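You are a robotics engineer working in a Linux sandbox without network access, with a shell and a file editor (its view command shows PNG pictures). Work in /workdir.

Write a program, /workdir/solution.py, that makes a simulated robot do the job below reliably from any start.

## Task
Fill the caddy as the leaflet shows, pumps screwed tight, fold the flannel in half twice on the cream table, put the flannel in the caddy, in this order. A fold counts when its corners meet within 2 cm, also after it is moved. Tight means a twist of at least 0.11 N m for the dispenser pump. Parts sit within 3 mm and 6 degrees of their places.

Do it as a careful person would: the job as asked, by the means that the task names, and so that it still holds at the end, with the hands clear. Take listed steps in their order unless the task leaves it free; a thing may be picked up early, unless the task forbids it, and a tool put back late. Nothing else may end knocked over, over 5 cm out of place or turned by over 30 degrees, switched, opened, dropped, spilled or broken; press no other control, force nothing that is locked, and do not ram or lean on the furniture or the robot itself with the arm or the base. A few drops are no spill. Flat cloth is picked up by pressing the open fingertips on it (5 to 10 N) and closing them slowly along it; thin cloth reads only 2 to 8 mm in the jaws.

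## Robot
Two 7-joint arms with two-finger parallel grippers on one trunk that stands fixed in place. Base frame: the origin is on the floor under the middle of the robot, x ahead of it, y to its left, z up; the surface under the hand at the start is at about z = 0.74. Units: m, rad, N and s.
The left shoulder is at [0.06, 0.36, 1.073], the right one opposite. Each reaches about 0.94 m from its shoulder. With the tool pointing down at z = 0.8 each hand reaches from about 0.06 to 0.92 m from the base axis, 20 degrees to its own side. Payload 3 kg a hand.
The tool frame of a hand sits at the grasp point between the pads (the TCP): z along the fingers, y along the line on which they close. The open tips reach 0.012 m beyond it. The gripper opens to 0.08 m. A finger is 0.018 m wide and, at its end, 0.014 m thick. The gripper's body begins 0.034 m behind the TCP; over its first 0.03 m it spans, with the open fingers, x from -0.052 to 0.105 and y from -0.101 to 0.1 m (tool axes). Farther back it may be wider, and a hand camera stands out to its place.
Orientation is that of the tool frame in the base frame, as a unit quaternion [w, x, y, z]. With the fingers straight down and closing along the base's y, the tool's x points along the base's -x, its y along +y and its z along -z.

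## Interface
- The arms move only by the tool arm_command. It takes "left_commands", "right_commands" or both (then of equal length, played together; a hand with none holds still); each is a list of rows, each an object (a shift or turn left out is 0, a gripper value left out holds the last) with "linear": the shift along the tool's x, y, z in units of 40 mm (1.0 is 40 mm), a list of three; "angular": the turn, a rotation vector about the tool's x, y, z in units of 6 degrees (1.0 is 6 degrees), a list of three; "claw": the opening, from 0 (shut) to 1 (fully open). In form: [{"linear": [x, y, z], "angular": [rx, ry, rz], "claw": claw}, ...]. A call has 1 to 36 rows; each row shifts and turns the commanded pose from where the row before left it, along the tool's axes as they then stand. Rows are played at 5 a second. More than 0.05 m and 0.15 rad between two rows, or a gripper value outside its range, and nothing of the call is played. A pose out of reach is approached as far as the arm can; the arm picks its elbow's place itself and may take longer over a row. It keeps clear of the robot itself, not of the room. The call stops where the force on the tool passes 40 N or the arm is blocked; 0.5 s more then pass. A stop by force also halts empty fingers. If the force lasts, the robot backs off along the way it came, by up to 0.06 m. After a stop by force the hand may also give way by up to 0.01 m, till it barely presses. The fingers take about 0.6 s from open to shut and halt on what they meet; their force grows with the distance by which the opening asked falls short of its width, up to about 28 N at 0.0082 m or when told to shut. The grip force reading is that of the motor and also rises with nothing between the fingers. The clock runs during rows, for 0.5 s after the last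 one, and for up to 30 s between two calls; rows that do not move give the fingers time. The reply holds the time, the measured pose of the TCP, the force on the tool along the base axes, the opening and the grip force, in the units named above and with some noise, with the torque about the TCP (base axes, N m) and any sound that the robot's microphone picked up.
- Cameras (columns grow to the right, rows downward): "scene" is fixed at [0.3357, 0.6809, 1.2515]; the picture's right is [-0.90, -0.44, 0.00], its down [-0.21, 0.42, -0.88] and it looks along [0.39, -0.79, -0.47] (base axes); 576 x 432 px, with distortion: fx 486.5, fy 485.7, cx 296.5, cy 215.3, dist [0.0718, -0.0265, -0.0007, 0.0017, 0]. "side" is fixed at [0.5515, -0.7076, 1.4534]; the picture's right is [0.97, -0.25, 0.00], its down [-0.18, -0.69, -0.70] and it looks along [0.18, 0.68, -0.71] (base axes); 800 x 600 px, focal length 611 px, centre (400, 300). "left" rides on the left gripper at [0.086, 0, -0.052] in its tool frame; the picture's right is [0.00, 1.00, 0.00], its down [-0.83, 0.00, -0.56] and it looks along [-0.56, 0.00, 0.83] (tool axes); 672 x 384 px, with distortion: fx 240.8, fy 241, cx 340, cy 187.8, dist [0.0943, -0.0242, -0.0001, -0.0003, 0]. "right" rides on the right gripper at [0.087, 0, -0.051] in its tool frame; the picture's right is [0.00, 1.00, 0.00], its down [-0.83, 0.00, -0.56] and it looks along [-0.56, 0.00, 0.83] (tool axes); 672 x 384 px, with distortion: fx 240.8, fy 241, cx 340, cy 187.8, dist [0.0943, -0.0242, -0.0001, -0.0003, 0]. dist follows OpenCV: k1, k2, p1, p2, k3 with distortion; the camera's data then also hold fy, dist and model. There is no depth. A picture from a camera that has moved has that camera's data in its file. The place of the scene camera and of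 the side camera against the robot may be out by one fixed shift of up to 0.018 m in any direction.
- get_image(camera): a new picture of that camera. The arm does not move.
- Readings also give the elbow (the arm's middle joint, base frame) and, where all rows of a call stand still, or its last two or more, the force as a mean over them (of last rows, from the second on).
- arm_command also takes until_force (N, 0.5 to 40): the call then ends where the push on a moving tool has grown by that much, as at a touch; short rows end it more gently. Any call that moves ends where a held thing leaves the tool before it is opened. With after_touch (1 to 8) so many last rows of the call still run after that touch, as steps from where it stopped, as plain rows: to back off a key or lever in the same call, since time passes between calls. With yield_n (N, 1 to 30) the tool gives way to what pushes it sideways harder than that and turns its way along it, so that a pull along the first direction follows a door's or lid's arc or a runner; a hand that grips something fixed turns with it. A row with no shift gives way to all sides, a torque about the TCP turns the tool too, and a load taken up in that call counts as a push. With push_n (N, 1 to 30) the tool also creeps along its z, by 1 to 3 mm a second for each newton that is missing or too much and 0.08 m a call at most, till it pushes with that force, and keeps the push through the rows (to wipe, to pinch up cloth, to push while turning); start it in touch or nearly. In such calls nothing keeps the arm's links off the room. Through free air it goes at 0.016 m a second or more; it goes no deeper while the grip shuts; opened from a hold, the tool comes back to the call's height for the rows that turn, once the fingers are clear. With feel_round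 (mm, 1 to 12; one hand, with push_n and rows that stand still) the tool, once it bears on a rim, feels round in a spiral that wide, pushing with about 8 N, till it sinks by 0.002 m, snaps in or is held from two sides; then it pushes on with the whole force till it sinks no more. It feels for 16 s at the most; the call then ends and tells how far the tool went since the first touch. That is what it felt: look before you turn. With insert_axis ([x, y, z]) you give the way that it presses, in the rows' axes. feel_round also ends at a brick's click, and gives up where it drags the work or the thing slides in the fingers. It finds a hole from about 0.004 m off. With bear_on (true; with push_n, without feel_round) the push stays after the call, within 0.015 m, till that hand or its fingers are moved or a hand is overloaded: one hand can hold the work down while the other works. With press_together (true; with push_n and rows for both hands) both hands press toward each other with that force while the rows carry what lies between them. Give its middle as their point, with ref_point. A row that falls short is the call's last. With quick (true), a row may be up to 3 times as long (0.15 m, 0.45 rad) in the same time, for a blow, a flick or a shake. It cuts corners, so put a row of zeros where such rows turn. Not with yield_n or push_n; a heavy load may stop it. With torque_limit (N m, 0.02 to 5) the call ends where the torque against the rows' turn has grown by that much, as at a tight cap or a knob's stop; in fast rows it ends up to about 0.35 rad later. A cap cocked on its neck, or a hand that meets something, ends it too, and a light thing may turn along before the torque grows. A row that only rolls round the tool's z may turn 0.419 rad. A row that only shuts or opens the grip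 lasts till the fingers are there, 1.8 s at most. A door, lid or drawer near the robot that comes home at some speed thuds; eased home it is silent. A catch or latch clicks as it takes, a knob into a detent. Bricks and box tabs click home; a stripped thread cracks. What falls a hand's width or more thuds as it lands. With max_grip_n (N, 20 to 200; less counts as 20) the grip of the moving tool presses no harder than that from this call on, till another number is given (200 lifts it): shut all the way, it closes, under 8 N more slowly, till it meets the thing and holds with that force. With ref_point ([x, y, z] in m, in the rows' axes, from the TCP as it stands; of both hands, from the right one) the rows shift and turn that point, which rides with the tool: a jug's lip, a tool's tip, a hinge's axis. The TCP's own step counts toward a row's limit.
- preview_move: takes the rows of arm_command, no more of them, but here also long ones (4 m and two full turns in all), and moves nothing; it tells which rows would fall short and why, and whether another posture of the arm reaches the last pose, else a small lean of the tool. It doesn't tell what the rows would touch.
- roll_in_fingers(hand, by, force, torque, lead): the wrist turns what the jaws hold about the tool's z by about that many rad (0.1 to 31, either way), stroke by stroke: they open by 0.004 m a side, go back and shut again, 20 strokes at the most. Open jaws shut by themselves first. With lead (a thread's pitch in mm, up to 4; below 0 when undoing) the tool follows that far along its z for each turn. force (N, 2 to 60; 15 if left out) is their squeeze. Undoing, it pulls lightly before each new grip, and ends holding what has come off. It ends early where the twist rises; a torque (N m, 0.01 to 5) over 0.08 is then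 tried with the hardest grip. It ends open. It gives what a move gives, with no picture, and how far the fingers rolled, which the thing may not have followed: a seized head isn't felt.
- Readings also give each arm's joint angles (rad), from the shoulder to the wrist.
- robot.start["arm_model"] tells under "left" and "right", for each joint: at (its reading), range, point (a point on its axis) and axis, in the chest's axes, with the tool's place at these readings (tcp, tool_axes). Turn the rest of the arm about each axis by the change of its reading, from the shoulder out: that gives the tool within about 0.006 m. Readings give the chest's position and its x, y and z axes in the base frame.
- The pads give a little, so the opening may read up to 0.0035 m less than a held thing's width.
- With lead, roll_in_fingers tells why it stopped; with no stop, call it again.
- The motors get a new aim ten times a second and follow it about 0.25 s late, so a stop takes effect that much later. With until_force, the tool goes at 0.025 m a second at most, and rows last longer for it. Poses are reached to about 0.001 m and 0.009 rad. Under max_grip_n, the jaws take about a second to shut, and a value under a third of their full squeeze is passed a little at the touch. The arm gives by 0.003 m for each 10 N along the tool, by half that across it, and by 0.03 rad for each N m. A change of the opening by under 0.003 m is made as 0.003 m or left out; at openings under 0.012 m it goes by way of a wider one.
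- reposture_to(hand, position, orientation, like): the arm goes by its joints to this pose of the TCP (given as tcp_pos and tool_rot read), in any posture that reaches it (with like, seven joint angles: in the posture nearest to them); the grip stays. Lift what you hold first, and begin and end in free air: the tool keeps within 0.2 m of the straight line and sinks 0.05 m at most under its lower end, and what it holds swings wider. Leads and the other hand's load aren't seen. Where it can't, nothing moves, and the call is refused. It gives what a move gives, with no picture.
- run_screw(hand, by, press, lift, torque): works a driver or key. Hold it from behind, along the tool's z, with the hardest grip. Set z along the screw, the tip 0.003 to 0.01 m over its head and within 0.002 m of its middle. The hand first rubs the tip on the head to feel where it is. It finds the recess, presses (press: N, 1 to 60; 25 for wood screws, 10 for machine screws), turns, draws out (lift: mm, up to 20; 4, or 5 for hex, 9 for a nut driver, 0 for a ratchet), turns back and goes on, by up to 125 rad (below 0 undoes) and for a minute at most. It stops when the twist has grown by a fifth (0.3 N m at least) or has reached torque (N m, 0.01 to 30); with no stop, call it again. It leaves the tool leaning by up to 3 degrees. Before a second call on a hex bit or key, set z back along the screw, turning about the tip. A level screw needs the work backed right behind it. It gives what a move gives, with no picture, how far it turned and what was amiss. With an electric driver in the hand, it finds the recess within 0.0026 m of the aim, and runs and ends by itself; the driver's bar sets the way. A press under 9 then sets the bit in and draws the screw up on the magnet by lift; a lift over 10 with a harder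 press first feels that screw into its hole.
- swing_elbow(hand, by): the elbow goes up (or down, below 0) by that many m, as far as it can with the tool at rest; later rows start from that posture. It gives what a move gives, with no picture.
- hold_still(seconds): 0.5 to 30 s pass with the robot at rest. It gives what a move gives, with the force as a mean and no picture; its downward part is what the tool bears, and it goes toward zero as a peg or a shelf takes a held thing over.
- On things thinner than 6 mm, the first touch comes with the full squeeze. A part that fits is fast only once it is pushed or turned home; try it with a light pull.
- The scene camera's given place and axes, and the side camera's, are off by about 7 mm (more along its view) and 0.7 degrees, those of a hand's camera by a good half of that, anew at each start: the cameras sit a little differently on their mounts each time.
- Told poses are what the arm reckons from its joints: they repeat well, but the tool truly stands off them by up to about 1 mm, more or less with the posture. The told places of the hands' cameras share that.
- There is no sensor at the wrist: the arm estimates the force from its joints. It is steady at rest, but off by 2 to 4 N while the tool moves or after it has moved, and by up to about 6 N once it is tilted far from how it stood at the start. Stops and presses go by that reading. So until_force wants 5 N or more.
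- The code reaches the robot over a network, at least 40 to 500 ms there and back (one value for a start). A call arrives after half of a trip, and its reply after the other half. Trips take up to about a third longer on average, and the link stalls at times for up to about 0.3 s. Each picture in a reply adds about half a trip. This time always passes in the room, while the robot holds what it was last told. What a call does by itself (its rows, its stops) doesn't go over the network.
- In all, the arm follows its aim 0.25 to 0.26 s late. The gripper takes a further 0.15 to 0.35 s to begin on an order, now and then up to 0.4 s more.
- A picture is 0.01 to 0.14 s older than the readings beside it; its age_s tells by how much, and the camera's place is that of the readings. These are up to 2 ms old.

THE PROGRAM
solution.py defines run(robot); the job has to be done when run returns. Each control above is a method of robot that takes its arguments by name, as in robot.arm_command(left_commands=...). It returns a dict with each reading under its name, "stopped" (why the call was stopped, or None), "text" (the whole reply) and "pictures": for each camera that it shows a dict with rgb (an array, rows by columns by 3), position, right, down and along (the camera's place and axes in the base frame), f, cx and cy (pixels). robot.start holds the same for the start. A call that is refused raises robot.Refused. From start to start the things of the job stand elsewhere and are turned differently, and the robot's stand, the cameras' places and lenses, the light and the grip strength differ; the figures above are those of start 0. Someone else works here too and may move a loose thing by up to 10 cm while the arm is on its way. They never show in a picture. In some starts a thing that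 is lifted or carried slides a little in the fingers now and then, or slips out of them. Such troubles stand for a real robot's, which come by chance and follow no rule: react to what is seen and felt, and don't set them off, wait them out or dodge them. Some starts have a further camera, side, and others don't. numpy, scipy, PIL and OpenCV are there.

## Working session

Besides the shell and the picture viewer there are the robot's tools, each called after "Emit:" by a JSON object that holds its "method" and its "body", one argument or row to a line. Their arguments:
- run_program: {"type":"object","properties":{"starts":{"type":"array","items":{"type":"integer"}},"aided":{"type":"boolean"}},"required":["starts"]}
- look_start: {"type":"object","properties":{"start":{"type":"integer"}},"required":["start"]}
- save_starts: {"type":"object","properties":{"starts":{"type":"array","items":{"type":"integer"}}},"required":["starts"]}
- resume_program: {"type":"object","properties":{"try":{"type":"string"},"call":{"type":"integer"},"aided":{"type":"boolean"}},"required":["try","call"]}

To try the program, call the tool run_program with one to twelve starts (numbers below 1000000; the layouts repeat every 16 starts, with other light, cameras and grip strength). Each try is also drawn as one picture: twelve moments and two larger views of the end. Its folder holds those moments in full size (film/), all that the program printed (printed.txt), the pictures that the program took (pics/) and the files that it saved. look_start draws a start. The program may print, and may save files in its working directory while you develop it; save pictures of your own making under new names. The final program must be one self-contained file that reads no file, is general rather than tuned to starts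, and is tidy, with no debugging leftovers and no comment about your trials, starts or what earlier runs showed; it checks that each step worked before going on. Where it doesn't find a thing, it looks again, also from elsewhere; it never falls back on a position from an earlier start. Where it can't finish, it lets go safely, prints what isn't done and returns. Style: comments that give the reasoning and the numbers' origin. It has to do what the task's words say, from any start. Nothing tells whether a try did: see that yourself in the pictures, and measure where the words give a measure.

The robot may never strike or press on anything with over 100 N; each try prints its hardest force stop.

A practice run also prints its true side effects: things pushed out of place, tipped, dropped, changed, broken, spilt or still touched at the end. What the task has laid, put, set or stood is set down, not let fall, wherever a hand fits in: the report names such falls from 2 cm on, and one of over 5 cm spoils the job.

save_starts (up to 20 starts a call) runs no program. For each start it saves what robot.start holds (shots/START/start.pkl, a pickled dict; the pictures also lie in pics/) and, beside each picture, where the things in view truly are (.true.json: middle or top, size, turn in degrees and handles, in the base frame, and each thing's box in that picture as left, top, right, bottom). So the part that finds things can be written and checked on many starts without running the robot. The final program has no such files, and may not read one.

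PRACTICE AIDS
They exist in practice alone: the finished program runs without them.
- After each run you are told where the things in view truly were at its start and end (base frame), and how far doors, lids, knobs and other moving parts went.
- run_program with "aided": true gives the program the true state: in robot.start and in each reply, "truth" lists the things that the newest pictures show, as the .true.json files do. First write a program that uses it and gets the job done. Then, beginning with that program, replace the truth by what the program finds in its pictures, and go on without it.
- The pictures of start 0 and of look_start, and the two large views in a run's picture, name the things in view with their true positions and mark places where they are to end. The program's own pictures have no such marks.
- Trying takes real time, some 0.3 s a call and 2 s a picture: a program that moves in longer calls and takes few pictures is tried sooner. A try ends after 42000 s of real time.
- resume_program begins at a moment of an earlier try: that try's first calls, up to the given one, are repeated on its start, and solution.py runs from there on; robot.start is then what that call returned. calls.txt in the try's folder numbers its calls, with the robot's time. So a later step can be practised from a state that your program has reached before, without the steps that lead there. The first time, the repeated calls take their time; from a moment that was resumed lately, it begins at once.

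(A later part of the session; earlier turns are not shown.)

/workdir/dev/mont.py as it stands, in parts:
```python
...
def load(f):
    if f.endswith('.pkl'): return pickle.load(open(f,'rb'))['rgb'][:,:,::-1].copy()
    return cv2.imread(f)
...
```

```bash
cd /workdir; cat dev/e5.py; for s in 1 9 10; do echo "== $s"; cat runs/006_start$s/log.txt | cut -c1-330; done
```

```text
Z=0.7535
def cloth_exp(b,var):
    g,yaw=np.array([0.706,0.373]),-50
    for it in range(3):
        b.go('left',(P(g,0.83),down(yaw)),(P(g,0.765),None),(P(g,Z),None),claw=0.5,still=1)
        b.close(['left'],0.04,3); b.show('left')
        b.go('left',([0.72,0.24,1.0],None),([0.76,0.08,1.12],down(0)),still=1); b.cloth('hang')
        b.go('left',([0.75,0.09,1.04],None),([0.635,0.29,0.78],None),([0.615,0.325,0.76],None),v=0.15)
        b.opento(['left'],0.04,1)
        b.go2([(b.pos('left')+[0,0,0.1],None),([0.5,-0.1,1.0],down(45))],[([0.72,0.22,1.0],down(0,-20)),([0.52,0.0,0.95],down(80))])
        b.look('left',f'b_kite{it}'); c=b.cloth('kite')
        D=c[3,:2]; k=min((0,2),key=lambda i:(c[i,:2]-D)@dirv(25)); C=c[k,:2]
        log('edge',np.linalg.norm(C-D),az(D-C))
        if np.linalg.norm(C-D)>0.225 and az(D-C)<103 and np.linalg.norm(c[0]-c[2])>0.04: break
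        m=np.array(b.thing('flannel')[0]['centre'][:2]); d=unit(m-D); g=D+0.022*d; yaw=az(d)
    v=unit(D-C); u=np.array([v[1],-v[0]]); a=az(u)
    op=[0.03,0.04][var%2]; ins=op/2-0.002; side=0.018
    pl=D+u*ins-v*0.025; pr=C+u*ins+v*side
    RL,RR=down(a-90),down(a+90)
    b.go2([(P(pl,0.83),RL),(P(pr,0.83),RR)],[(P(pl,0.765),RL),(P(pr,0.765),RR)],[(P(pl,Z),RL),(P(pr,Z),RR)],claw=op/0.08,still=1); b.show('left'); b.show('right')
    b.close(['left','right'],op,3); b.show('left'); b.show('right')
    b.look('left','c_l'); b.look('right','c_r')
    half=(0.25-2*side)/2+0.0; yc=0.19
    def both(x,z,lean=0): return [([x,yc+half,z],down(-90,lean,0)),([x,yc-half,z],down(90,lean,0))]
    b.go2([(P(pl,0.9),None),(P(pr,0.9),None)],both(0.60,1.01),v=0.15,still=2)
    b.look('left','d_l'); b.look('scene','d_s'); b.cloth('hang'); b.show('left'); b.show('right')
    b.go2(both(0.61,0.985),both(0.75,0.85,18),v=0.12,still=1)
    b.look('left','e_l'); b.look('right','e_r'); c=b.cloth('half')
    kb=[i for i in range(4) if i not in (3,k)]
    Ln,Rn=sorted([c[i,:2] for i in kb],key=lambda p:-p[1])
    v=unit(Ln-Rn); u=np.array([v[1],-v[0]]); a=az(u); mid=(Ln+Rn)/2
    def at(d,z,lean=0): return [(P(mid+u*d+v*half,z),down(a-90,lean,0)),(P(mid+u*d-v*half,z),down(a+90,lean,0))]
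    b.go2(at(0.09,0.84,10),at(0.035,0.795),at(ins,0.762),v=0.1,still=1)
    b.look('left','f_l'); b.cloth('placed'); b.show('left'); b.show('right')
    b.opento(['left','right'],op+0.004,2)
    b.go2([(b.pos('left')+[0,0,0.08],None),(b.pos('right')+[0,0,0.08],None)],[([0.68,0.2,0.95],down(-45,-20)),([0.5,-0.1,1.0],down(45))])
    b.look('left','g_l'); c=b.cloth('fold1')
    print('gaps',it,[np.round(min((c[i]-c[j] for j in kb),key=np.linalg.norm)*1000) for i in (3,k)])

def st(b,*names):
    for n in names: log('   ',n,[(t['centre'],t['yaw'],t['tilt'],t['foot_top_z']) for t in b.thing(n)])
def pump_exp(b,var):
    h='right'
    b.look('side')
    cad=b.thing('caddy')[0]; bot=b.thing('hand wash bottle')[0]; hol=b.thing('pump holder')[0]
    pumps=b.thing('dispenser pump')
    pk=np.array(cad['centre'][:2])+(rz(math.radians(cad['yaw']))@[-0.097,-0.0675,0])[:2]
    g=bot['centre'][:2]; R=down(bot['yaw']+90)
    b.go(h,(P(g,0.93),R)); b.go(h,(P(g,0.812),R),v=0.1); b.show(h)
    b.grip(h,0); b.show(h,'gripped'); b.look(h,'p0')
    R=down(cad['yaw']+90)
    b.go(h,(P(g,0.86),None),(P(pk,0.86),R),(P(pk,0.848),R),v=0.12); b.go(h,(P(pk,0.848),R)); b.show(h); b.look(h,'p1'); st(b,'hand wash bottle','caddy')
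    b.go(h,(P(pk,0.812),R),v=0.025,until_force=6); b.show(h,'in'); st(b,'hand wash bottle','caddy')
    b.grip(h,0.8); b.go(h,(P(pk,0.93),R)); st(b,'hand wash bottle','caddy'); b.look(h,'p2')
    neck=np.array(b.thing('hand wash bottle')[0]['centre'][:2])
    pu=max(pumps,key=lambda t:t['centre'][1]); a=pu['yaw']+90
    g=np.array(pu['centre'][:2])+0.007*dirv(a); R=down(a)
    b.go(h,(P(g,0.93),R),claw=0.6); b.go(h,(P(g,0.829),R),v=0.08); b.grip(h,0); b.show(h,'pump'); b.look(h,'p3')
    b.go(h,(P(g,0.93),R),v=0.08); b.show(h); b.look(h,'p4'); b.look('side','p4s'); st(b,'dispenser pump')
    R=down(cad['yaw']+90+180)
    b.go(h,(P(g,0.935),down(90)),(P(neck,0.935),R),(P(neck,0.925),R)); b.go(h,(P(neck,0.925),R)); b.show(h); b.look(h,'p5'); st(b,'dispenser pump')
    b.go(h,(P(neck,0.865),R),v=0.04); b.show(h)
    b.go(h,(P(neck,0.835),R),v=0.015,until_force=6); b.show(h,'seat'); log(b.extra()); b.look(h,'p6'); st(b,'dispenser pump','hand wash bottle')
    if var==1:
        for stroke in range(3):
            for k in range(6):
                b.take(b.r.arm_command(right_commands=[{'angular':[0,0,2.5]}]*3,push_n=5,torque_limit=0.25)); b.show(h,'turn'); log(b.extra()); st(b,'dispenser pump','hand wash bottle','caddy')
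                if b.rep['stopped']: break
            if b.rep['stopped']: break
            b.grip(h,1); b.take(b.r.arm_command(right_commands=[{'angular':[0,0,-3.75]}]*8)); 
            b.take(b.r.arm_command(right_commands=[{'angular':[0,0,-3.75]}]*4)); b.grip(h,0); b.show(h,'regrip')
    else:
        for k in range(4):
            b.take(b.r.roll_in_fingers(hand=h,by=6.0,force=15,torque=0.2,lead=3)); b.show(h,'roll'); log(b.extra()); st(b,'dispenser pump','hand wash bottle','caddy')
            if b.rep['stopped']: break
    b.grip(h,1); b.go(h,(b.pos(h)+[0,0,0.08],None)); b.look(h,'p7'); st(b,'dispenser pump','hand wash bottle','caddy')

def drag_exp(b,var):
    h='right'; b.look('side')
    cad=b.thing('caddy')[0]; c=np.array(cad['centre'][:2]); ps=cad['yaw']
    loc=np.array([-0.02,-0.095,0]); g=c+(rz(math.radians(ps))@loc)[:2]; R=down(ps+180)
    b.go(h,(P(g,0.93),R),claw=0.4); b.go(h,(P(g,0.764),R),v=0.1); b.grip(h,0); b.show(h,'wall'); st(b,'caddy')
    for d,da in (((0,-0.07),0),((0.03,0),0),((0,0),20),((0,0),15)):
        c=c+d; ps+=da; g=c+(rz(math.radians(ps))@loc)[:2]
        b.go(h,(P(g,0.764),down(ps+180)),v=0.04); b.show(h,'drag'); log('want',c,ps); st(b,'caddy')
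    b.grip(h,0.4); b.go(h,(P(g,0.93),None)); st(b,'caddy')
    b.go(h,([0.62,0.05,0.93],down(0)),([0.62,0.05,0.76],None),claw=0.5); b.show(h)
    for k in range(5):
        b.take(b.r.arm_command(right_commands=[{'linear':[0,0,0.05]},{},{},{}])); b.show(h,'step')
    for k in range(2):
        b.take(b.r.arm_command(right_commands=[{},{},{}])); b.show(h,'zero')
    b.go(h,([0.62,0.05,0.93],None))

def run(robot):
    b=Bot(robot); var=LAYOUT_X.index(robot.start['left_tcp_pos'][0]); t0=time.time()
    if var in (1,9): pump_exp(b,var)
    elif var==10: drag_exp(b,var)
    else: cloth_exp(b,var)
    print(round(time.time()-t0),b.last['time'])
== 1
 t=4.8 right p=[0.6149, -0.1993, 0.8118] q=[0.001, -0.098, 0.995, 0.003] F=[1.3, 0.6, -0.8] M=[-0.26, 0.11, 0.03] w=0.0799 g=0.2 j=[0.147, 0.511, 0.129, 2.108, -0.115, 0.527, 0.162] stop=None
gripped t=7.2 right p=[0.6147, -0.1997, 0.8115] q=[0.0, -0.098, 0.995, 0.003] F=[1.1, -0.1, -1.2] M=[-0.18, 0.11, 0.04] w=0.0461 g=27.6 j=[0.147, 0.511, 0.129, 2.108, -0.115, 0.527, 0.162] stop=None
 t=12.2 right p=[0.7319, -0.2337, 0.8483] q=[0.001, -0.243, 0.97, -0.001] F=[-0.1, 1.1, -6.1] M=[-0.25, -0.01, 0.01] w=0.0461 g=27.9 j=[0.047, 0.691, 0.161, 1.663, -0.143, 0.798, -0.22] stop=None
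    hand wash bottle [([0.731, -0.234, 0.826], -62.0, 0, [0.777, 0.875])]
    caddy [([0.837, -0.288, 0.755], -62.0, 0, [0.74, 0.77])]
STOPPED stopped in row 8 (right hand): the force on the tool changed by as much as was asked; the 
in t=15.7 right p=[0.7322, -0.2338, 0.8174] q=[0.001, -0.243, 0.97, 0.0] F=[1.0, 0.9, -5.7] M=[-0.17, 0.19, -0.06] w=0.0461 g=27.5 j=[0.052, 0.749, 0.152, 1.651, -0.15, 0.75, -0.216] stop=stopped in row 8 (right hand): the force on the tool changed by as much as was asked; the commanded pose now lies on the row's line, as far al
    hand wash bottle [([0.732, -0.235, 0.795], -62.0, 0, [0.746, 0.844])]
    caddy [([0.837, -0.288, 0.755], -62.0, 0, [0.74, 0.77])]
    hand wash bottle [([0.732, -0.235, 0.795], -62.0, 0, [0.746, 0.844])]
    caddy [([0.837, -0.288, 0.755], -62.0, 0, [0.74, 0.77])]
pump t=26.4 right p=[0.6355, -0.4042, 0.8295] q=[0.002, 0.094, 0.996, 0.0] F=[1.3, 0.1, -1.2] M=[-0.14, 0.2, -0.09] w=0.0308 g=28.1 j=[-0.086, 0.466, 0.009, 2.119, -0.009, 0.553, 0.119] stop=None
 t=29.5 right p=[0.637, -0.4048, 0.9303] q=[-0.001, 0.098, 0.995, -0.003] F=[0.1, 0.0, -1.8] M=[-0.17, -0.03, -0.06] w=0.0308 g=27.2 j=[-0.082, 0.272, 0.005, 2.1, -0.009, 0.773, 0.127] stop=None
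    dispenser pump [([0.63, -0.404, 0.906], -102.0, 0, [0.853, 0.959]), ([0.618, -0.462, 0.805], -101.0, 0, [0.753, 0.858])]
 t=38.9 right p=[0.7316, -0.2354, 0.9247] q=[-0.001, 0.97, 0.241, -0.003] F=[2.1, 1.1, -3.5] M=[-0.15, 0.16, -0.04] w=0.0308 g=27.7 j=[-0.269, 0.641, 0.543, 1.634, -0.379, 0.979, -3.225] stop=None
    dispenser pump [([0.738, -0.233, 0.901], 118.0, 0, [0.848, 0.953]), ([0.618, -0.462, 0.805], -101.0, 0, [0.753, 0.858])]
 t=42.2 right p=[0.7325, -0.2348, 0.8647] q=[-0.001, 0.969, 0.245, 0.002] F=[2.0, -0.1, -2.3] M=[-0.11, 0.29, -0.05] w=0.0308 g=28.2 j=[-0.246, 0.733, 0.506, 1.648, -0.433, 0.873, -3.203] stop=None
STOPPED stopped in row 6 (right hand): the force on the tool changed by as much as was asked; the 
seat t=44.5 right p=[0.7324, -0.2344, 0.855] q=[-0.001, 0.97, 0.241, 0.002] F=[1.8, 1.8, -2.1] M=[-0.41, 0.15, 0.01] w=0.0308 g=28.0 j=[-0.239, 0.747, 0.499, 1.648, -0.442, 0.857, -3.19] stop=stopped in row 6 (right hand): the force on the tool changed by as much as was asked; the commanded pose now lies on the row's line, as fa
["right joints allow a turn about the tool's z of: [5.934, -0.698]", "stopped in row 6 (right hand): the force on the tool changed by as much as was asked; the commanded pose now lies on the row's line, as far along as the tool got"]
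    dispenser pump [([0.738, -0.232, 0.831], 118.0, 0, [0.779, 0.884]), ([0.618, -0.462, 0.805], -101.0, 0, [0.753, 0.858])]
    hand wash bottle [([0.732, -0.235, 0.795], -62.0, 0, [0.746, 0.844])]
turn t=46.8 right p=[0.7329, -0.2346, 0.8547] q=[0.002, 0.989, -0.15, 0.0] F=[-0.1, 0.3, 4.3] M=[-0.26, 0.27, -0.07] w=0.0308 g=28.1 j=[-0.124, 0.716, 0.361, 1.646, -0.319, 0.84, -2.471] stop=None
["right joints allow a turn about the tool's z of: [5.236, -1.396]"]
    dispenser pump [([0.739, -0.237, 0.831], 72.0, 0, [0.778, 0.884]), ([0.618, -0.462, 0.805], -101.0, 0, [0.753, 0.858])]
    hand wash bottle [([0.732, -0.235, 0.795], -62.0, 0, [0.746, 0.844])]
    caddy [([0.837, -0.288, 0.755], -62.0, 0, [0.74, 0.77])]
turn t=48.5 right p=[0.7323, -0.2353, 0.8541] q=[0.002, 0.857, -0.516, 0.001] F=[-1.7, 0.1, 4.9] M=[-0.33, 0.26, -0.01] w=0.0308 g=28.2 j=[-0.009, 0.691, 0.222, 1.656, -0.197, 0.817, -1.758] stop=None
["right joints allow a turn about the tool's z of: [4.363, -2.269]"]
    dispenser pump [([0.736, -0.241, 0.83], 28.0, 0, [0.778, 0.883]), ([0.618, -0.462, 0.805], -101.0, 0, [0.753, 0.858])]
    hand wash bottle [([0.732, -0.235, 0.795], -62.0, 0, [0.746, 0.844])]
    caddy [([0.837, -0.288, 0.755], -62.0, 0, [0.74, 0.77])]
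turn t=50.3 right p=[0.732, -0.2355, 0.8537] q=[-0.001, -0.593, 0.805, 0.0] F=[-4.1, 1.1, 2.1] M=[-0.29, -0.17, 0.05] w=0.0308 g=27.8 j=[0.112, 0.679, 0.084, 1.66, -0.073, 0.808, -1.042] stop=None
["right joints allow a turn about the tool's z of: [3.665, -2.967]"]
    dispenser pump [([0.73, -0.242, 0.83], -18.0, 0, [0.778, 0.883]), ([0.618, -0.462, 0.805], -101.0, 0, [0.753, 0.858])]
    hand wash bottle [([0.732, -0.235, 0.795], -62.0, 0, [0.746, 0.844])]
    caddy [([0.837, -0.288, 0.755], -62.0, 0, [0.74, 0.77])]
turn t=51.8 right p=[0.7324, -0.2348, 0.8536] q=[0.001, -0.242, 0.97, 0.001] F=[-2.1, -0.3, 5.0] M=[-0.18, 0.22, -0.01] w=0.0308 g=28.3 j=[0.232, 0.679, -0.056, 1.66, 0.051, 0.805, -0.335] stop=None
["right joints allow a turn about the tool's z of: [2.793, -3.84]"]
    dispenser pump [([0.727, -0.238, 0.83], -62.0, 1, [0.777, 0.883]), ([0.618, -0.462, 0.805], -101.0, 0, [0.753, 0.858])]
    hand wash bottle [([0.733, -0.235, 0.795], -62.0, 1, [0.746, 0.844])]
    caddy [([0.837, -0.288, 0.755], -62.0, 0, [0.74, 0.77])]
turn t=53.4 right p=[0.7326, -0.2348, 0.8533] q=[0.001, 0.15, 0.989, -0.002] F=[-3.0, 0.8, 6.7] M=[-0.33, 0.17, 0.01] w=0.0308 g=27.5 j=[0.356, 0.691, -0.199, 1.655, 0.169, 0.813, 0.387] stop=None
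["right joints allow a turn about the tool's z of: [2.094, -4.538]"]
    dispenser pump [([0.726, -0.233, 0.83], -108.0, 1, [0.777, 0.882]), ([0.618, -0.462, 0.805], -101.0, 0, [0.753, 0.858])]
    hand wash bottle [([0.733, -0.235, 0.795], -62.0, 1, [0.746, 0.845])]
    caddy [([0.837, -0.288, 0.755], -62.0, 0, [0.74, 0.77])]
turn t=55.0 right p=[0.7324, -0.2353, 0.8529] q=[0.0, 0.514, 0.858, -0.001] F=[-2.8, 0.9, 3.7] M=[-0.34, 0.03, 0.05] w=0.0308 g=28.3 j=[0.471, 0.712, -0.335, 1.653, 0.293, 0.829, 1.093] stop=None
["right joints allow a turn about the tool's z of: [1.222, -5.411]"]
    dispenser pump [([0.729, -0.229, 0.829], -152.0, 1, [0.776, 0.882]), ([0.618, -0.462, 0.805], -101.0, 0, [0.753, 0.858])]
    hand wash bottle [([0.733, -0.236, 0.795], -62.0, 0, [0.746, 0.844])]
    caddy [([0.837, -0.288, 0.755], -62.0, 0, [0.74, 0.77])]
regrip t=63.9 right p=[0.7326, -0.2358, 0.8501] q=[0.001, 0.971, 0.241, 0.002] F=[1.9, -1.2, -2.0] M=[-0.38, 0.12, -0.13] w=0.0335 g=28.1 j=[-0.264, 0.766, 0.527, 1.644, -0.482, 0.859, -3.168] stop=None
turn t=65.4 right p=[0.7326, -0.2354, 0.8497] q=[0.006, 0.989, -0.147, -0.001] F=[-2.1, -0.9, 6.0] M=[-0.68, 0.24, -0.1] w=0.0335 g=27.8 j=[-0.147, 0.731, 0.387, 1.642, -0.36, 0.845, -2.452] stop=None
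["right joints allow a turn about the tool's z of: [5.236, -1.396]"]
    dispenser pump [([0.734, -0.229, 0.829], 163.0, 1, [0.776, 0.882]), ([0.618, -0.462, 0.805], -101.0, 0, [0.753, 0.858])]
    hand wash bottle [([0.732, -0.235, 0.796], -62.0, 1, [0.746, 0.845])]
    caddy [([0.837, -0.288, 0.755], -62.0, 0, [0.74, 0.77])]
turn t=67.0 right p=[0.7318, -0.235, 0.8492] q=[0.009, 0.858, -0.513, -0.002] F=[-2.3, -2.0, 3.2] M=[-0.34, 0.39, -0.07] w=0.0335 g=28.4 j=[-0.03, 0.709, 0.25, 1.642, -0.232, 0.834, -1.74] stop=None
["right joints allow a turn about the tool's z of: [4.363, -2.269]"]
    dispenser pump [([0.737, -0.232, 0.829], 118.0, 1, [0.776, 0.882]), ([0.618, -0.462, 0.805], -101.0, 0, [0.753, 0.858])]
    hand wash bottle [([0.732, -0.235, 0.795], -62.0, 1, [0.746, 0.845])]
    caddy [([0.837, -0.288, 0.755], -62.0, 0, [0.74, 0.77])]
turn t=68.6 right p=[0.7314, -0.2345, 0.8488] q=[-0.008, -0.596, 0.803, 0.005] F=[-1.4, 2.1, 4.5] M=[-0.22, 0.76, 0.0] w=0.0335 g=28.2 j=[0.084, 0.695, 0.117, 1.644, -0.098, 0.827, -1.035] stop=None
["right joints allow a turn about the tool's z of: [3.665, -2.967]"]
    dispenser pump [([0.738, -0.236, 0.828], 73.0, 1, [0.775, 0.881]), ([0.618, -0.462, 0.805], -101.0, 0, [0.753, 0.858])]
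    hand wash bottle [([0.731, -0.234, 0.795], -62.0, 1, [0.746, 0.845])]
    caddy [([0.837, -0.288, 0.755], -62.0, 0, [0.74, 0.77])]
turn t=70.2 right p=[0.7316, -0.2342, 0.8484] q=[-0.004, -0.244, 0.97, 0.004] F=[-1.8, 2.2, 2.4] M=[0.11, 0.39, -0.03] w=0.0335 g=28.0 j=[0.204, 0.688, -0.023, 1.655, 0.031, 0.808, -0.328] stop=None
["right joints allow a turn about the tool's z of: [2.793, -3.84]"]
    dispenser pump [([0.735, -0.24, 0.828], 28.0, 1, [0.775, 0.881]), ([0.618, -0.462, 0.805], -101.0, 0, [0.753, 0.858])]
    hand wash bottle [([0.732, -0.234, 0.795], -62.0, 1, [0.746, 0.845])]
    caddy [([0.837, -0.288, 0.755], -62.0, 0, [0.74, 0.77])]
turn t=71.8 right p=[0.7326, -0.2342, 0.8481] q=[0.0, 0.147, 0.989, 0.004] F=[-1.9, 1.8, 6.6] M=[0.03, -0.12, -0.13] w=0.0335 g=27.8 j=[0.326, 0.695, -0.164, 1.658, 0.157, 0.799, 0.386] stop=None
["right joints allow a turn about the tool's z of: [2.094, -4.538]"]
    dispenser pump [([0.731, -0.241, 0.828], -17.0, 2, [0.775, 0.881]), ([0.618, -0.462, 0.805], -101.0, 0, [0.753, 0.858])]
    hand wash bottle [([0.733, -0.235, 0.796], -62.0, 1, [0.746, 0.845])]
    caddy [([0.837, -0.288, 0.755], -62.0, 0, [0.74, 0.77])]
turn t=73.8 right p=[0.7334, -0.2349, 0.8477] q=[0.0, 0.513, 0.858, 0.002] F=[-1.3, -0.4, 5.6] M=[0.05, 0.01, -0.08] w=0.0333 g=28.2 j=[0.447, 0.717, -0.307, 1.651, 0.279, 0.813, 1.098] stop=None
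["right joints allow a turn about the tool's z of: [1.222, -5.411]"]
    dispenser pump [([0.727, -0.238, 0.827], -62.0, 2, [0.774, 0.881]), ([0.618, -0.462, 0.805], -101.0, 0, [0.753, 0.858])]
    hand wash bottle [([0.733, -0.235, 0.796], -63.0, 2, [0.746, 0.845])]
    caddy [([0.837, -0.288, 0.755], -62.0, 0, [0.74, 0.77])]
regrip t=82.7 right p=[0.7329, -0.2356, 0.8456] q=[0.001, 0.971, 0.241, -0.001] F=[0.6, -0.5, 1.4] M=[-0.07, 0.1, -0.1] w=0.0329 g=27.8 j=[-0.3, 0.796, 0.574, 1.634, -0.532, 0.874, -3.142] stop=None
turn t=84.3 right p=[0.7331, -0.2365, 0.8454] q=[0.001, 0.989, -0.148, -0.001] F=[-2.0, -1.3, 5.2] M=[-0.33, -0.04, -0.1] w=0.0328 g=28.1 j=[-0.195, 0.754, 0.442, 1.641, -0.403, 0.843, -2.431] stop=None
["right joints allow a turn about the tool's z of: [5.236, -1.396]"]
    dispenser pump [([0.728, -0.242, 0.827], -32.0, 1, [0.775, 0.88]), ([0.618, -0.462, 0.805], -101.0, 0, [0.753, 0.858])]
    hand wash bottle [([0.732, -0.236, 0.795], -63.0, 1, [0.746, 0.845])]
    caddy [([0.837, -0.288, 0.755], -62.0, 0, [0.74, 0.77])]
turn t=86.0 right p=[0.7325, -0.2365, 0.8451] q=[0.001, 0.857, -0.515, -0.002] F=[-2.4, -3.5, 3.2] M=[-0.05, 0.05, -0.11] w=0.0328 g=27.4 j=[-0.079, 0.721, 0.302, 1.649, -0.272, 0.817, -1.719] stop=None
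["right joints allow a turn about the tool's z of: [4.363, -2.269]"]
    dispenser pump [([0.726, -0.237, 0.827], -77.0, 1, [0.774, 0.88]), ([0.618, -0.462, 0.805], -101.0, 0, [0.753, 0.858])]
    hand wash bottle [([0.732, -0.235, 0.795], -64.0, 1, [0.746, 0.845])]
    caddy [([0.837, -0.288, 0.755], -62.0, 0, [0.74, 0.77])]
turn t=87.5 right p=[0.7321, -0.2358, 0.8448] q=[-0.004, -0.597, 0.802, -0.002] F=[-1.6, -0.4, 3.1] M=[-0.12, 0.04, -0.06] w=0.0328 g=28.4 j=[0.049, 0.7, 0.157, 1.655, -0.15, 0.803, -1.005] stop=None
["right joints allow a turn about the tool's z of: [3.665, -2.967]"]
    dispenser pump [([0.727, -0.231, 0.827], -121.0, 1, [0.774, 0.88]), ([0.618, -0.462, 0.805], -101.0, 0, [0.753, 0.858])]
    hand wash bottle [([0.733, -0.235, 0.795], -64.0, 1, [0.746, 0.845])]
    caddy [([0.837, -0.288, 0.755], -62.0, 0, [0.74, 0.77])]
turn t=89.1 right p=[0.732, -0.2358, 0.8446] q=[-0.004, -0.244, 0.97, -0.003] F=[-2.6, 0.5, 3.0] M=[-0.12, 0.03, -0.01] w=0.0326 g=28.0 j=[0.175, 0.695, 0.012, 1.655, -0.019, 0.799, -0.295] stop=None
["right joints allow a turn about the tool's z of: [2.793, -3.84]"]
    dispenser pump [([0.732, -0.229, 0.826], -166.0, 1, [0.774, 0.879]), ([0.618, -0.462, 0.805], -101.0, 0, [0.753, 0.858])]
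    hand wash bottle [([0.733, -0.236, 0.796], -64.0, 1, [0.746, 0.845])]
    caddy [([0.837, -0.288, 0.755], -62.0, 0, [0.74, 0.77])]
turn t=90.8 right p=[0.7317, -0.2351, 0.8439] q=[-0.002, 0.147, 0.989, -0.004] F=[-2.0, 0.1, 3.2] M=[-0.25, 0.23, -0.04] w=0.0326 g=27.5 j=[0.298, 0.7, -0.131, 1.653, 0.11, 0.803, 0.415] stop=None
["right joints allow a turn about the tool's z of: [2.094, -4.538]"]
    dispenser pump [([0.736, -0.23, 0.826], 149.0, 1, [0.773, 0.879]), ([0.618, -0.462, 0.805], -101.0, 0, [0.753, 0.858])]
    hand wash bottle [([0.732, -0.236, 0.795], -64.0, 1, [0.746, 0.845])]
    caddy [([0.837, -0.288, 0.755], -62.0, 0, [0.74, 0.77])]
turn t=92.8 right p=[0.732, -0.235, 0.8434] q=[-0.006, 0.45, 0.893, -0.003] F=[0.8, -0.5, -0.5] M=[0.01, 0.17, -0.04] w=0.0326 g=28.0 j=[0.391, 0.716, -0.241, 1.644, 0.22, 0.82, 0.986] stop=stopped in row 3 (right hand): the torque grew by the amount asked; the commanded pose is now the measured one
["right joints allow a turn about the tool's z of: [1.396, -5.236]", 'stopped in row 3 (right hand): the torque grew by the amount asked; the commanded pose is now the measured one']
    dispenser pump [([0.739, -0.234, 0.825], 112.0, 0, [0.773, 0.878]), ([0.618, -0.462, 0.805], -101.0, 0, [0.753, 0.858])]
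    hand wash bottle [([0.733, -0.237, 0.795], -62.0, 0, [0.746, 0.844])]
    caddy [([0.837, -0.293, 0.755], -64.0, 0, [0.74, 0.77])]
    dispenser pump [([0.74, -0.235, 0.825], 111.0, 0, [0.773, 0.878]), ([0.618, -0.462, 0.805], -101.0, 0, [0.753, 0.858])]
    hand wash bottle [([0.733, -0.237, 0.795], -62.0, 0, [0.746, 0.844])]
    caddy [([0.837, -0.293, 0.755], -64.0, 0, [0.74, 0.77])]
== 9
 t=4.6 right p=[0.636, -0.2042, 0.8125] q=[0.002, -0.095, 0.995, 0.001] F=[-1.4, -0.3, -0.5] M=[0.0, -0.2, 0.12] w=0.0799 g=0.1 j=[0.162, 0.546, 0.099, 2.037, -0.096, 0.559, 0.138] stop=None
gripped t=6.7 right p=[0.6359, -0.2045, 0.8124] q=[0.002, -0.096, 0.995, 0.0] F=[-0.8, 0.3, -0.8] M=[-0.08, -0.18, 0.16] w=0.0461 g=23.0 j=[0.162, 0.546, 0.099, 2.037, -0.098, 0.559, 0.14] stop=None
 t=11.2 right p=[0.7481, -0.2488, 0.8473] q=[0.0, -0.129, 0.992, 0.004] F=[-0.5, -0.6, -1.9] M=[0.04, -0.02, 0.16] w=0.0461 g=22.8 j=[0.073, 0.728, 0.099, 1.593, -0.08, 0.824, -0.054] stop=None
    hand wash bottle [([0.749, -0.249, 0.825], -75.0, 0, [0.776, 0.874])]
    caddy [([0.839, -0.325, 0.755], -75.0, 0, [0.74, 0.77])]
STOPPED stopped in row 8 (right hand): the force on the tool changed by as much as was asked; the 
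in t=14.5 right p=[0.7492, -0.2486, 0.8183] q=[0.0, -0.134, 0.991, -0.003] F=[-0.9, -0.5, -0.8] M=[0.11, 0.02, 0.2] w=0.0461 g=22.9 j=[0.086, 0.782, 0.089, 1.58, -0.098, 0.784, -0.052] stop=stopped in row 8 (right hand): the force on the tool changed by as much as was asked; the commanded pose now lies on the row's line, as far 
    hand wash bottle [([0.749, -0.249, 0.795], -75.0, 0, [0.746, 0.844])]
    caddy [([0.839, -0.325, 0.755], -75.0, 0, [0.74, 0.77])]
    hand wash bottle [([0.749, -0.25, 0.795], -75.0, 0, [0.746, 0.844])]
    caddy [([0.839, -0.325, 0.755], -75.0, 0, [0.74, 0.77])]
pump t=24.4 right p=[0.6338, -0.363, 0.8292] q=[0.0, 0.0, 1.0, -0.001] F=[0.1, -1.6, 0.3] M=[0.16, 0.09, 0.07] w=0.031 g=22.8 j=[-0.03, 0.459, 0.023, 2.131, -0.023, 0.552, 0.012] stop=None
 t=27.2 right p=[0.634, -0.3628, 0.9296] q=[-0.002, 0.0, 1.0, 0.003] F=[-0.1, 0.3, -0.7] M=[-0.06, -0.01, 0.1] w=0.031 g=23.3 j=[-0.035, 0.26, 0.031, 2.115, -0.003, 0.768, -0.003] stop=None
    dispenser pump [([0.627, -0.364, 0.906], -90.0, 0, [0.854, 0.959]), ([0.627, -0.423, 0.805], -90.0, 0, [0.753, 0.858])]
 t=35.8 right p=[0.7486, -0.2498, 0.926] q=[0.0, 0.991, 0.133, -0.003] F=[0.0, -1.2, -0.2] M=[0.19, 0.15, 0.01] w=0.031 g=22.7 j=[-0.232, 0.668, 0.485, 1.56, -0.351, 1.005, -3.053] stop=None
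    dispenser pump [([0.755, -0.249, 0.902], 106.0, 0, [0.849, 0.955]), ([0.627, -0.423, 0.805], -90.0, 0, [0.753, 0.858])]
 t=38.9 right p=[0.7491, -0.2496, 0.8642] q=[-0.001, 0.992, 0.129, 0.001] F=[-0.6, -0.4, -0.5] M=[-0.08, -0.1, 0.18] w=0.031 g=22.9 j=[-0.213, 0.757, 0.452, 1.58, -0.393, 0.894, -3.021] stop=None
STOPPED stopped in row 5 (right hand): the force on the tool changed by as much as was asked; the 
seat t=40.8 right p=[0.7492, -0.2498, 0.8548] q=[-0.001, 0.992, 0.129, 0.002] F=[-0.5, -0.9, 0.7] M=[-0.03, -0.23, 0.13] w=0.031 g=22.9 j=[-0.211, 0.773, 0.447, 1.578, -0.401, 0.88, -3.016] stop=stopped in row 5 (right hand): the force on the tool changed by as much as was asked; the commanded pose now lies on the row's line, as
["right joints allow a turn about the tool's z of: [5.76, -0.873]", "stopped in row 5 (right hand): the force on the tool changed by as much as was asked; the commanded pose now lies on the row's line, as far along as the tool got"]
    dispenser pump [([0.756, -0.249, 0.831], 106.0, 0, [0.779, 0.884]), ([0.627, -0.423, 0.805], -90.0, 0, [0.753, 0.858])]
    hand wash bottle [([0.75, -0.251, 0.795], -76.0, 0, [0.746, 0.844])]
roll t=61.2 right p=[0.7486, -0.2501, 0.8518] q=[0.002, -0.269, 0.963, 0.0] F=[-0.8, 0.3, 0.8] M=[-0.04, -0.12, -0.02] w=0.0479 g=0.0 j=[0.162, 0.717, -0.005, 1.595, 0.005, 0.827, -0.389] stop=None
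['fingers rolled: 6.004', 'strokes: 3']
    dispenser pump [([0.755, -0.246, 0.828], 123.0, 0, [0.776, 0.881]), ([0.627, -0.423, 0.805], -90.0, 0, [0.753, 0.858])]
    hand wash bottle [([0.749, -0.249, 0.795], -77.0, 0, [0.746, 0.844])]
    caddy [([0.839, -0.325, 0.755], -75.0, 0, [0.74, 0.77])]
roll t=90.7 right p=[0.7485, -0.2494, 0.8495] q=[-0.003, -0.4, 0.916, 0.0] F=[-0.3, 0.0, 0.0] M=[-0.05, -0.11, 0.06] w=0.0479 g=0.0 j=[0.073, 0.728, 0.103, 1.585, -0.093, 0.841, -0.611] stop=None
['fingers rolled: 6.004', 'strokes: 4']
    dispenser pump [([0.754, -0.244, 0.825], 140.0, 0, [0.773, 0.878]), ([0.627, -0.423, 0.805], -90.0, 0, [0.753, 0.858])]
    hand wash bottle [([0.749, -0.25, 0.795], -78.0, 0, [0.746, 0.844])]
    caddy [([0.839, -0.325, 0.755], -75.0, 0, [0.74, 0.77])]
roll t=120.2 right p=[0.7483, -0.2491, 0.847] q=[-0.008, -0.522, 0.853, -0.003] F=[-0.7, 0.8, 0.3] M=[-0.15, -0.13, 0.17] w=0.0479 g=0.1 j=[0.01, 0.742, 0.182, 1.576, -0.175, 0.852, -0.836] stop=None
['fingers rolled: 6.004', 'strokes: 4']
    dispenser pump [([0.752, -0.243, 0.823], 156.0, 0, [0.77, 0.875]), ([0.627, -0.423, 0.805], -90.0, 0, [0.753, 0.858])]
    hand wash bottle [([0.749, -0.25, 0.795], -78.0, 0, [0.746, 0.844])]
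    caddy [([0.839, -0.325, 0.755], -75.0, 0, [0.74, 0.77])]
roll t=136.1 right p=[0.7481, -0.2499, 0.8464] q=[-0.006, -0.497, 0.868, -0.002] F=[0.0, -0.7, 0.2] M=[-0.02, 0.01, 0.11] w=0.0482 g=0.0 j=[0.014, 0.74, 0.173, 1.581, -0.168, 0.845, -0.784] stop=the twist at the wrist rose to the torque asked for
['fingers rolled: 0.733', 'strokes: 2', 'stopped: the twist at the wrist rose to the torque asked for']
    dispenser pump [([0.756, -0.248, 0.822], 106.0, 0, [0.77, 0.875]), ([0.627, -0.423, 0.805], -90.0, 0, [0.753, 0.858])]
    hand wash bottle [([0.749, -0.25, 0.795], -75.0, 0, [0.746, 0.844])]
    caddy [([0.839, -0.326, 0.755], -76.0, 0, [0.74, 0.77])]
    dispenser pump [([0.756, -0.248, 0.822], 106.0, 0, [0.77, 0.875]), ([0.627, -0.423, 0.805], -90.0, 0, [0.753, 0.858])]
    hand wash bottle [([0.749, -0.25, 0.795], -75.0, 0, [0.746, 0.844])]
    caddy [([0.839, -0.326, 0.755], -76.0, 0, [0.74, 0.77])]
== 10
wall t=7.6 right p=[0.6993, -0.1435, 0.7639] q=[0.0, -0.664, 0.748, 0.0] F=[-0.5, 0.2, 0.3] M=[0.4, 0.0, 0.13] w=0.006 g=36.6 j=[0.201, 0.834, 0.138, 1.66, -0.164, 0.66, -1.028] stop=None
    caddy [([0.791, -0.174, 0.755], -97.0, 0, [0.74, 0.77])]
drag t=11.0 right p=[0.6995, -0.2119, 0.7642] q=[-0.001, -0.661, 0.751, 0.001] F=[-0.6, 1.1, 0.9] M=[0.16, 0.1, 0.13] w=0.006 g=35.9 j=[0.099, 0.789, 0.134, 1.747, -0.162, 0.62, -1.115] stop=None
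want [ 0.791 -0.244] -97.0
    caddy [([0.791, -0.243, 0.755], -97.0, 0, [0.74, 0.771])]
drag t=12.6 right p=[0.7296, -0.2127, 0.7645] q=[-0.001, -0.663, 0.749, 0.0] F=[0.1, 0.0, -0.4] M=[-0.1, 0.24, -0.11] w=0.006 g=35.7 j=[0.098, 0.86, 0.134, 1.606, -0.162, 0.689, -1.138] stop=None
want [ 0.821 -0.244] -97.0
    caddy [([0.822, -0.243, 0.755], -97.0, 0, [0.74, 0.771])]
drag t=14.4 right p=[0.7237, -0.2462, 0.7638] q=[-0.001, 0.784, -0.621, 0.001] F=[2.4, 0.0, 0.0] M=[0.16, 0.69, -0.14] w=0.006 g=35.8 j=[-0.014, 0.838, 0.201, 1.669, -0.244, 0.658, -1.487] stop=None
want [ 0.821 -0.244] -77.0
    caddy [([0.82, -0.243, 0.755], -77.0, 0, [0.74, 0.77])]
drag t=16.1 right p=[0.7276, -0.2703, 0.7641] q=[-0.001, 0.856, -0.517, 0.0] F=[0.4, 1.5, 0.0] M=[-0.29, 0.15, 0.12] w=0.006 g=35.8 j=[-0.093, 0.846, 0.248, 1.662, -0.298, 0.67, -1.744] stop=None
want [ 0.821 -0.244] -62.0
    caddy [([0.82, -0.243, 0.755], -62.0, 0, [0.74, 0.77])]
    caddy [([0.82, -0.243, 0.755], -62.0, 0, [0.74, 0.77])]
SHORT time: 23.7
left_tcp_pos: [0.6348, 0.1604, 1.0183]
left_tool_rot: [-0.001, -0.002, 1.0, -0.003]
left_contact_force: [1.9, 1.2, 1.9]
left_moment: [-0.34, 0.24, -0.02]
left_grip_width: 0.08
left_gripper_force: 0.0
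left_joint angles: [0.271, 0.23, 0.066, 1.908, -0.012, 1.004, 0.344]
left_elbow: [0.2051,
 t=23.7 right p=[0.6332, 0.0097, 0.9299] q=[0.003, -0.131, 0.991, -0.001] F=[-0.9, -1.1, -1.7] M=[0.16, -0.27, 0.11] w=0.04 g=0.0 j=[0.468, 0.553, 0.126, 1.658, -0.087, 0.93, 0.363] stop=None
step t=25.3 right p=[0.6333, 0.0099, 0.9285] q=[0.003, -0.132, 0.991, 0.0] F=[-0.9, -0.6, -0.8] M=[0.18, -0.15, 0.22] w=0.04 g=0.1 j=[0.466, 0.557, 0.126, 1.658, -0.087, 0.927, 0.361] stop=None
step t=26.9 right p=[0.6334, 0.0097, 0.9264] q=[0.001, -0.13, 0.991, -0.001] F=[1.0, 0.0, -0.3] M=[-0.02, 0.17, 0.06] w=0.04 g=0.1 j=[0.466, 0.562, 0.126, 1.655, -0.086, 0.93, 0.363] stop=None
step t=28.5 right p=[0.6334, 0.0099, 0.9251] q=[0.001, -0.13, 0.991, -0.001] F=[0.8, -0.1, -0.1] M=[-0.01, 0.16, 0.08] w=0.04 g=0.0 j=[0.466, 0.564, 0.126, 1.655, -0.086, 0.929, 0.363] stop=None
step t=30.1 right p=[0.6335, 0.0101, 0.9229] q=[0.001, -0.13, 0.991, -0.001] F=[1.2, 0.7, 0.2] M=[-0.2, 0.07, 0.06] w=0.04 g=0.0 j=[0.466, 0.567, 0.126, 1.656, -0.087, 0.923, 0.363] stop=None
step t=31.8 right p=[0.6334, 0.0097, 0.9209] q=[0.001, -0.13, 0.991, -0.001] F=[0.8, 0.7, 0.2] M=[-0.05, 0.0, 0.07] w=0.04 g=0.1 j=[0.466, 0.569, 0.124, 1.656, -0.087, 0.92, 0.363] stop=None
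zero t=33.2 right p=[0.6334, 0.0097, 0.9209] q=[0.001, -0.13, 0.991, -0.001] F=[0.8, 0.6, 0.3] M=[-0.04, -0.01, 0.06] w=0.04 g=0.0 j=[0.466, 0.569, 0.124, 1.656, -0.087, 0.92, 0.363] stop=None
zero t=34.6 right p=[0.6334, 0.0097, 0.9209] q=[0.001, -0.13, 0.991, -0.001] F=[0.9, 0.5, 0.2] M=[-0.05, 0.0, 0.04] w=0.04 g=0.1 j=[0.466, 0.569, 0.124, 1.656, -0.087, 0.92, 0.363] stop=None
SHORT time: 35.6
left_tcp_pos: [0.6346, 0.1605, 1.0177]
left_tool_rot: [0.0, 0.0, 1.0, 0.0]
left_contact_force: [0.2, 1.2, -0.4]
left_moment: [-0.17, 0.04, -0.16]
left_grip_width: 0.08
left_gripper_force: 0.0
left_joint angles: [0.272, 0.23, 0.066, 1.909, -0.019, 1.002, 0.347]
left_elbow: [0.2051, 0.3139,
```

```bash
cd /workdir; cat runs/006_start9/printed.txt | cut -c1-900; echo; cat runs/006_start9/calls.txt | cut -c1-150 | tail -32; python3 -c "
import json
d=json.load(open('shots/0/pics/000_side.true.json')) if __import__('os').path.exists('shots/0/pics/000_side.true.json') else None
print(json.dumps(d)[:5000])"; ls shots/0 shots/0/pics
```

```text
604 138.8

1 0.2 s get_image
2 2.5 s arm_command
3 4.6 s arm_command
4 6.7 s arm_command
5 7.2 s get_image
6 10.2 s arm_command
7 11.2 s arm_command
8 11.6 s get_image
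9 14.5 s arm_command
10 15.9 s arm_command
11 17.4 s arm_command
12 17.9 s get_image
13 19.9 s arm_command
14 22.2 s arm_command
15 24.4 s arm_command
16 24.8 s get_image
17 27.2 s arm_command
18 27.6 s get_image
19 28.2 s get_image
20 34.6 s arm_command
21 35.8 s arm_command
22 36.2 s get_image
23 38.9 s arm_command
24 40.8 s arm_command
25 41.1 s get_image
26 61.2 s roll_in_fingers
27 90.7 s roll_in_fingers
28 120.2 s roll_in_fingers
29 136.1 s roll_in_fingers
30 137.6 s arm_command
31 138.8 s arm_command
32 139.2 s get_image
{"time_s": 0.0, "things": [{"name": "caddy", "centre": [0.823, -0.261, 0.755], "size": [0.26, 0.196, 0.03], "yaw": -95.0, "tilt": 0, "foot_top_z": [0.74, 0.77], "box": [431, 304, 628, 489]}, {"name": "hand wash bottle", "centre": [0.597, -0.214, 0.789], "size": [0.046, 0.046, 0.098], "yaw": -89.0, "tilt": 0, "foot_top_z": [0.74, 0.838], "box": [335, 348, 373, 418]}, {"name": "hand lotion bottle", "centre": [0.65, -0.313, 0.789], "size": [0.046, 0.046, 0.098], "yaw": -86.0, "tilt": 0, "foot_top_z": [0.74, 0.838], "box": [386, 398, 434, 463]}, {"name": "soap bar", "centre": [0.634, -0.119, 0.771], "size": [0.046, 0.024, 0.062], "yaw": -3.0, "tilt": 0, "foot_top_z": [0.74, 0.802], "box": [356, 311, 380, 351]}, {"name": "dispenser pump", "centre": [0.641, -0.386, 0.805], "size": [0.032, 0.046, 0.105], "yaw": -90.0, "tilt": 0, "foot_top_z": [0.753, 0.858], "box": [399, 448, 440, 489]}, {"name": "dispenser pump", "centre": [0.641, -0.446, 0.805], "size": [0.032, 0.046, 0.105], "yaw": -90.0, "tilt": 0, "foot_top_z": [0.753, 0.858], "box": [414, 498, 457, 540]}, {"name": "flannel", "centre": [0.765, 0.273, 0.761], "corners": [[0.864, 0.297, 0.744], [0.692, 0.39, 0.743], [0.717, 0.223, 0.758], [0.808, 0.173, 0.743]], "top_z": 0.798, "own_corners": [[0.864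, 0.297, 0.744], [0.808, 0.173, 0.743], [0.818, 0.22, 0.769], [0.692, 0.39, 0.743]], "lies_open": 0.31, "box": [346, 152, 430, 211]}, {"name": "cream table", "top": [0.915, -0.02, 0.74], "size": [1.28, 0.7], "yaw": -90.0}, {"name": "caddy", "top": [0.82, -0.292, 0.746], "size": [0.186, 0.184], "yaw": -95.0}, {"name": "pump holder", "centre": [0.648, -0.416, 0.777], "size": [0.11, 0.06, 0.075], "yaw": -90.0, "tilt": 0, "foot_top_z": [0.74, 0.815], "box": [394, 451, 476, 583]}]}
shots/0:
pics
start.pkl

shots/0/pics:
000_left.json
000_left.png
000_left.true.json
000_right.json
000_right.png
000_right.true.json
000_scene.json
000_scene.png
000_scene.true.json
000_side.json
000_side.png
000_side.true.json
```

```bash
cd /workdir; cat dev/mont.py dev/cam.py; ls runs/006_start9 runs/006_start11; python3 dev/mont.py v/a.png 3 600 runs/006_start9/shot_p{0,1,2,3,4,5,6,7}.pkl runs/006_start9/shot_p4s.pkl
```

```text
import sys,cv2,numpy as np,pickle
def load(f):
    if f.endswith('.pkl'): return pickle.load(open(f,'rb'))['rgb'][:,:,::-1].copy()
    return cv2.imread(f)
def mont(ims,cols,w,labels=None):
    out=[]
    h=max(int(round(i.shape[0]*w/i.shape[1])) for i in ims)
    for k,i in enumerate(ims):
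        r=cv2.resize(i,(w,int(round(i.shape[0]*w/i.shape[1]))),interpolation=cv2.INTER_AREA if w<i.shape[1] else cv2.INTER_CUBIC)
        c=np.zeros((h,w,3),np.uint8); c[:r.shape[0]]=r
        if labels: cv2.putText(c,labels[k],(3,14),0,0.5,(0,0,0),3); cv2.putText(c,labels[k],(3,14),0,0.5,(0,255,255),1)
        out.append(c)
    while len(out)%cols: out.append(np.zeros_like(out[0]))
    return np.vstack([np.hstack(out[r:r+cols]) for r in range(0,len(out),cols)])
if __name__=='__main__':
    o,cols,w=sys.argv[1],int(sys.argv[2]),int(sys.argv[3]); fs=sys.argv[4:]
    cv2.imwrite(o,mont([load(f) for f in fs],cols,w,[f.split('/')[-1][:-4] for f in fs]))
import numpy as np,cv2,pickle
def proj(pic,X):
    X=np.asarray(X,float); R=np.array([pic['right'],pic['down'],pic['along']]); c=(X-pic['position'])@R.T
    x=c[...,0]/c[...,2]; y=c[...,1]/c[...,2]
    k1,k2,p1,p2,k3=pic.get('dist',np.zeros(5)); r2=x*x+y*y; g=1+k1*r2+k2*r2*r2
    xd=x*g+2*p1*x*y+p2*(r2+2*x*x); yd=y*g+p1*(r2+2*y*y)+2*p2*x*y
    return np.stack([pic['f']*xd+pic['cx'],pic.get('fy',pic['f'])*yd+pic['cy']],-1)
def ortho(pic,c,yaw,z,hx,hy,res):
    a=np.radians(yaw); xs=np.arange(-hx,hx,res); ys=np.arange(hy,-hy,-res); U,V=np.meshgrid(xs,ys)
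    X=np.stack([c[0]+U*np.cos(a)-V*np.sin(a),c[1]+U*np.sin(a)+V*np.cos(a),0*U+z],-1)
    uv=proj(pic,X).astype(np.float32)
    return cv2.remap(pic['rgb'][:,:,::-1].copy(),uv[...,0],uv[...,1],cv2.INTER_CUBIC)
def grid(im,hx,hy,res,step=0.01):
    for k in range(-40,41):
        x=int(round((k*step+hx)/res)); y=int(round((hy-k*step)/res))
        for j in range(-40,41):
            yy=int(round((hy-j*step)/res))
            cv2.circle(im,(x,yy),1,(0,0,255) if k%5==0 and j%5==0 else (255,255,0),-1)
    return im
runs/006_start11:
calls.txt
film
film.png
log.txt
pics
printed.txt
shot_b_kite0.pkl
shot_b_kite1.pkl
shot_b_kite2.pkl
shot_c_l.pkl
shot_c_r.pkl
shot_d_l.pkl
shot_d_s.pkl
shot_e_l.pkl
shot_e_r.pkl
shot_f_l.pkl
shot_g_l.pkl
solution.py

runs/006_start9:
calls.txt
film
film.png
log.txt
pics
printed.txt
shot_p0.pkl
shot_p1.pkl
shot_p2.pkl
shot_p3.pkl
shot_p4.pkl
shot_p4s.pkl
shot_p5.pkl
shot_p6.pkl
shot_p7.pkl
solution.py
```

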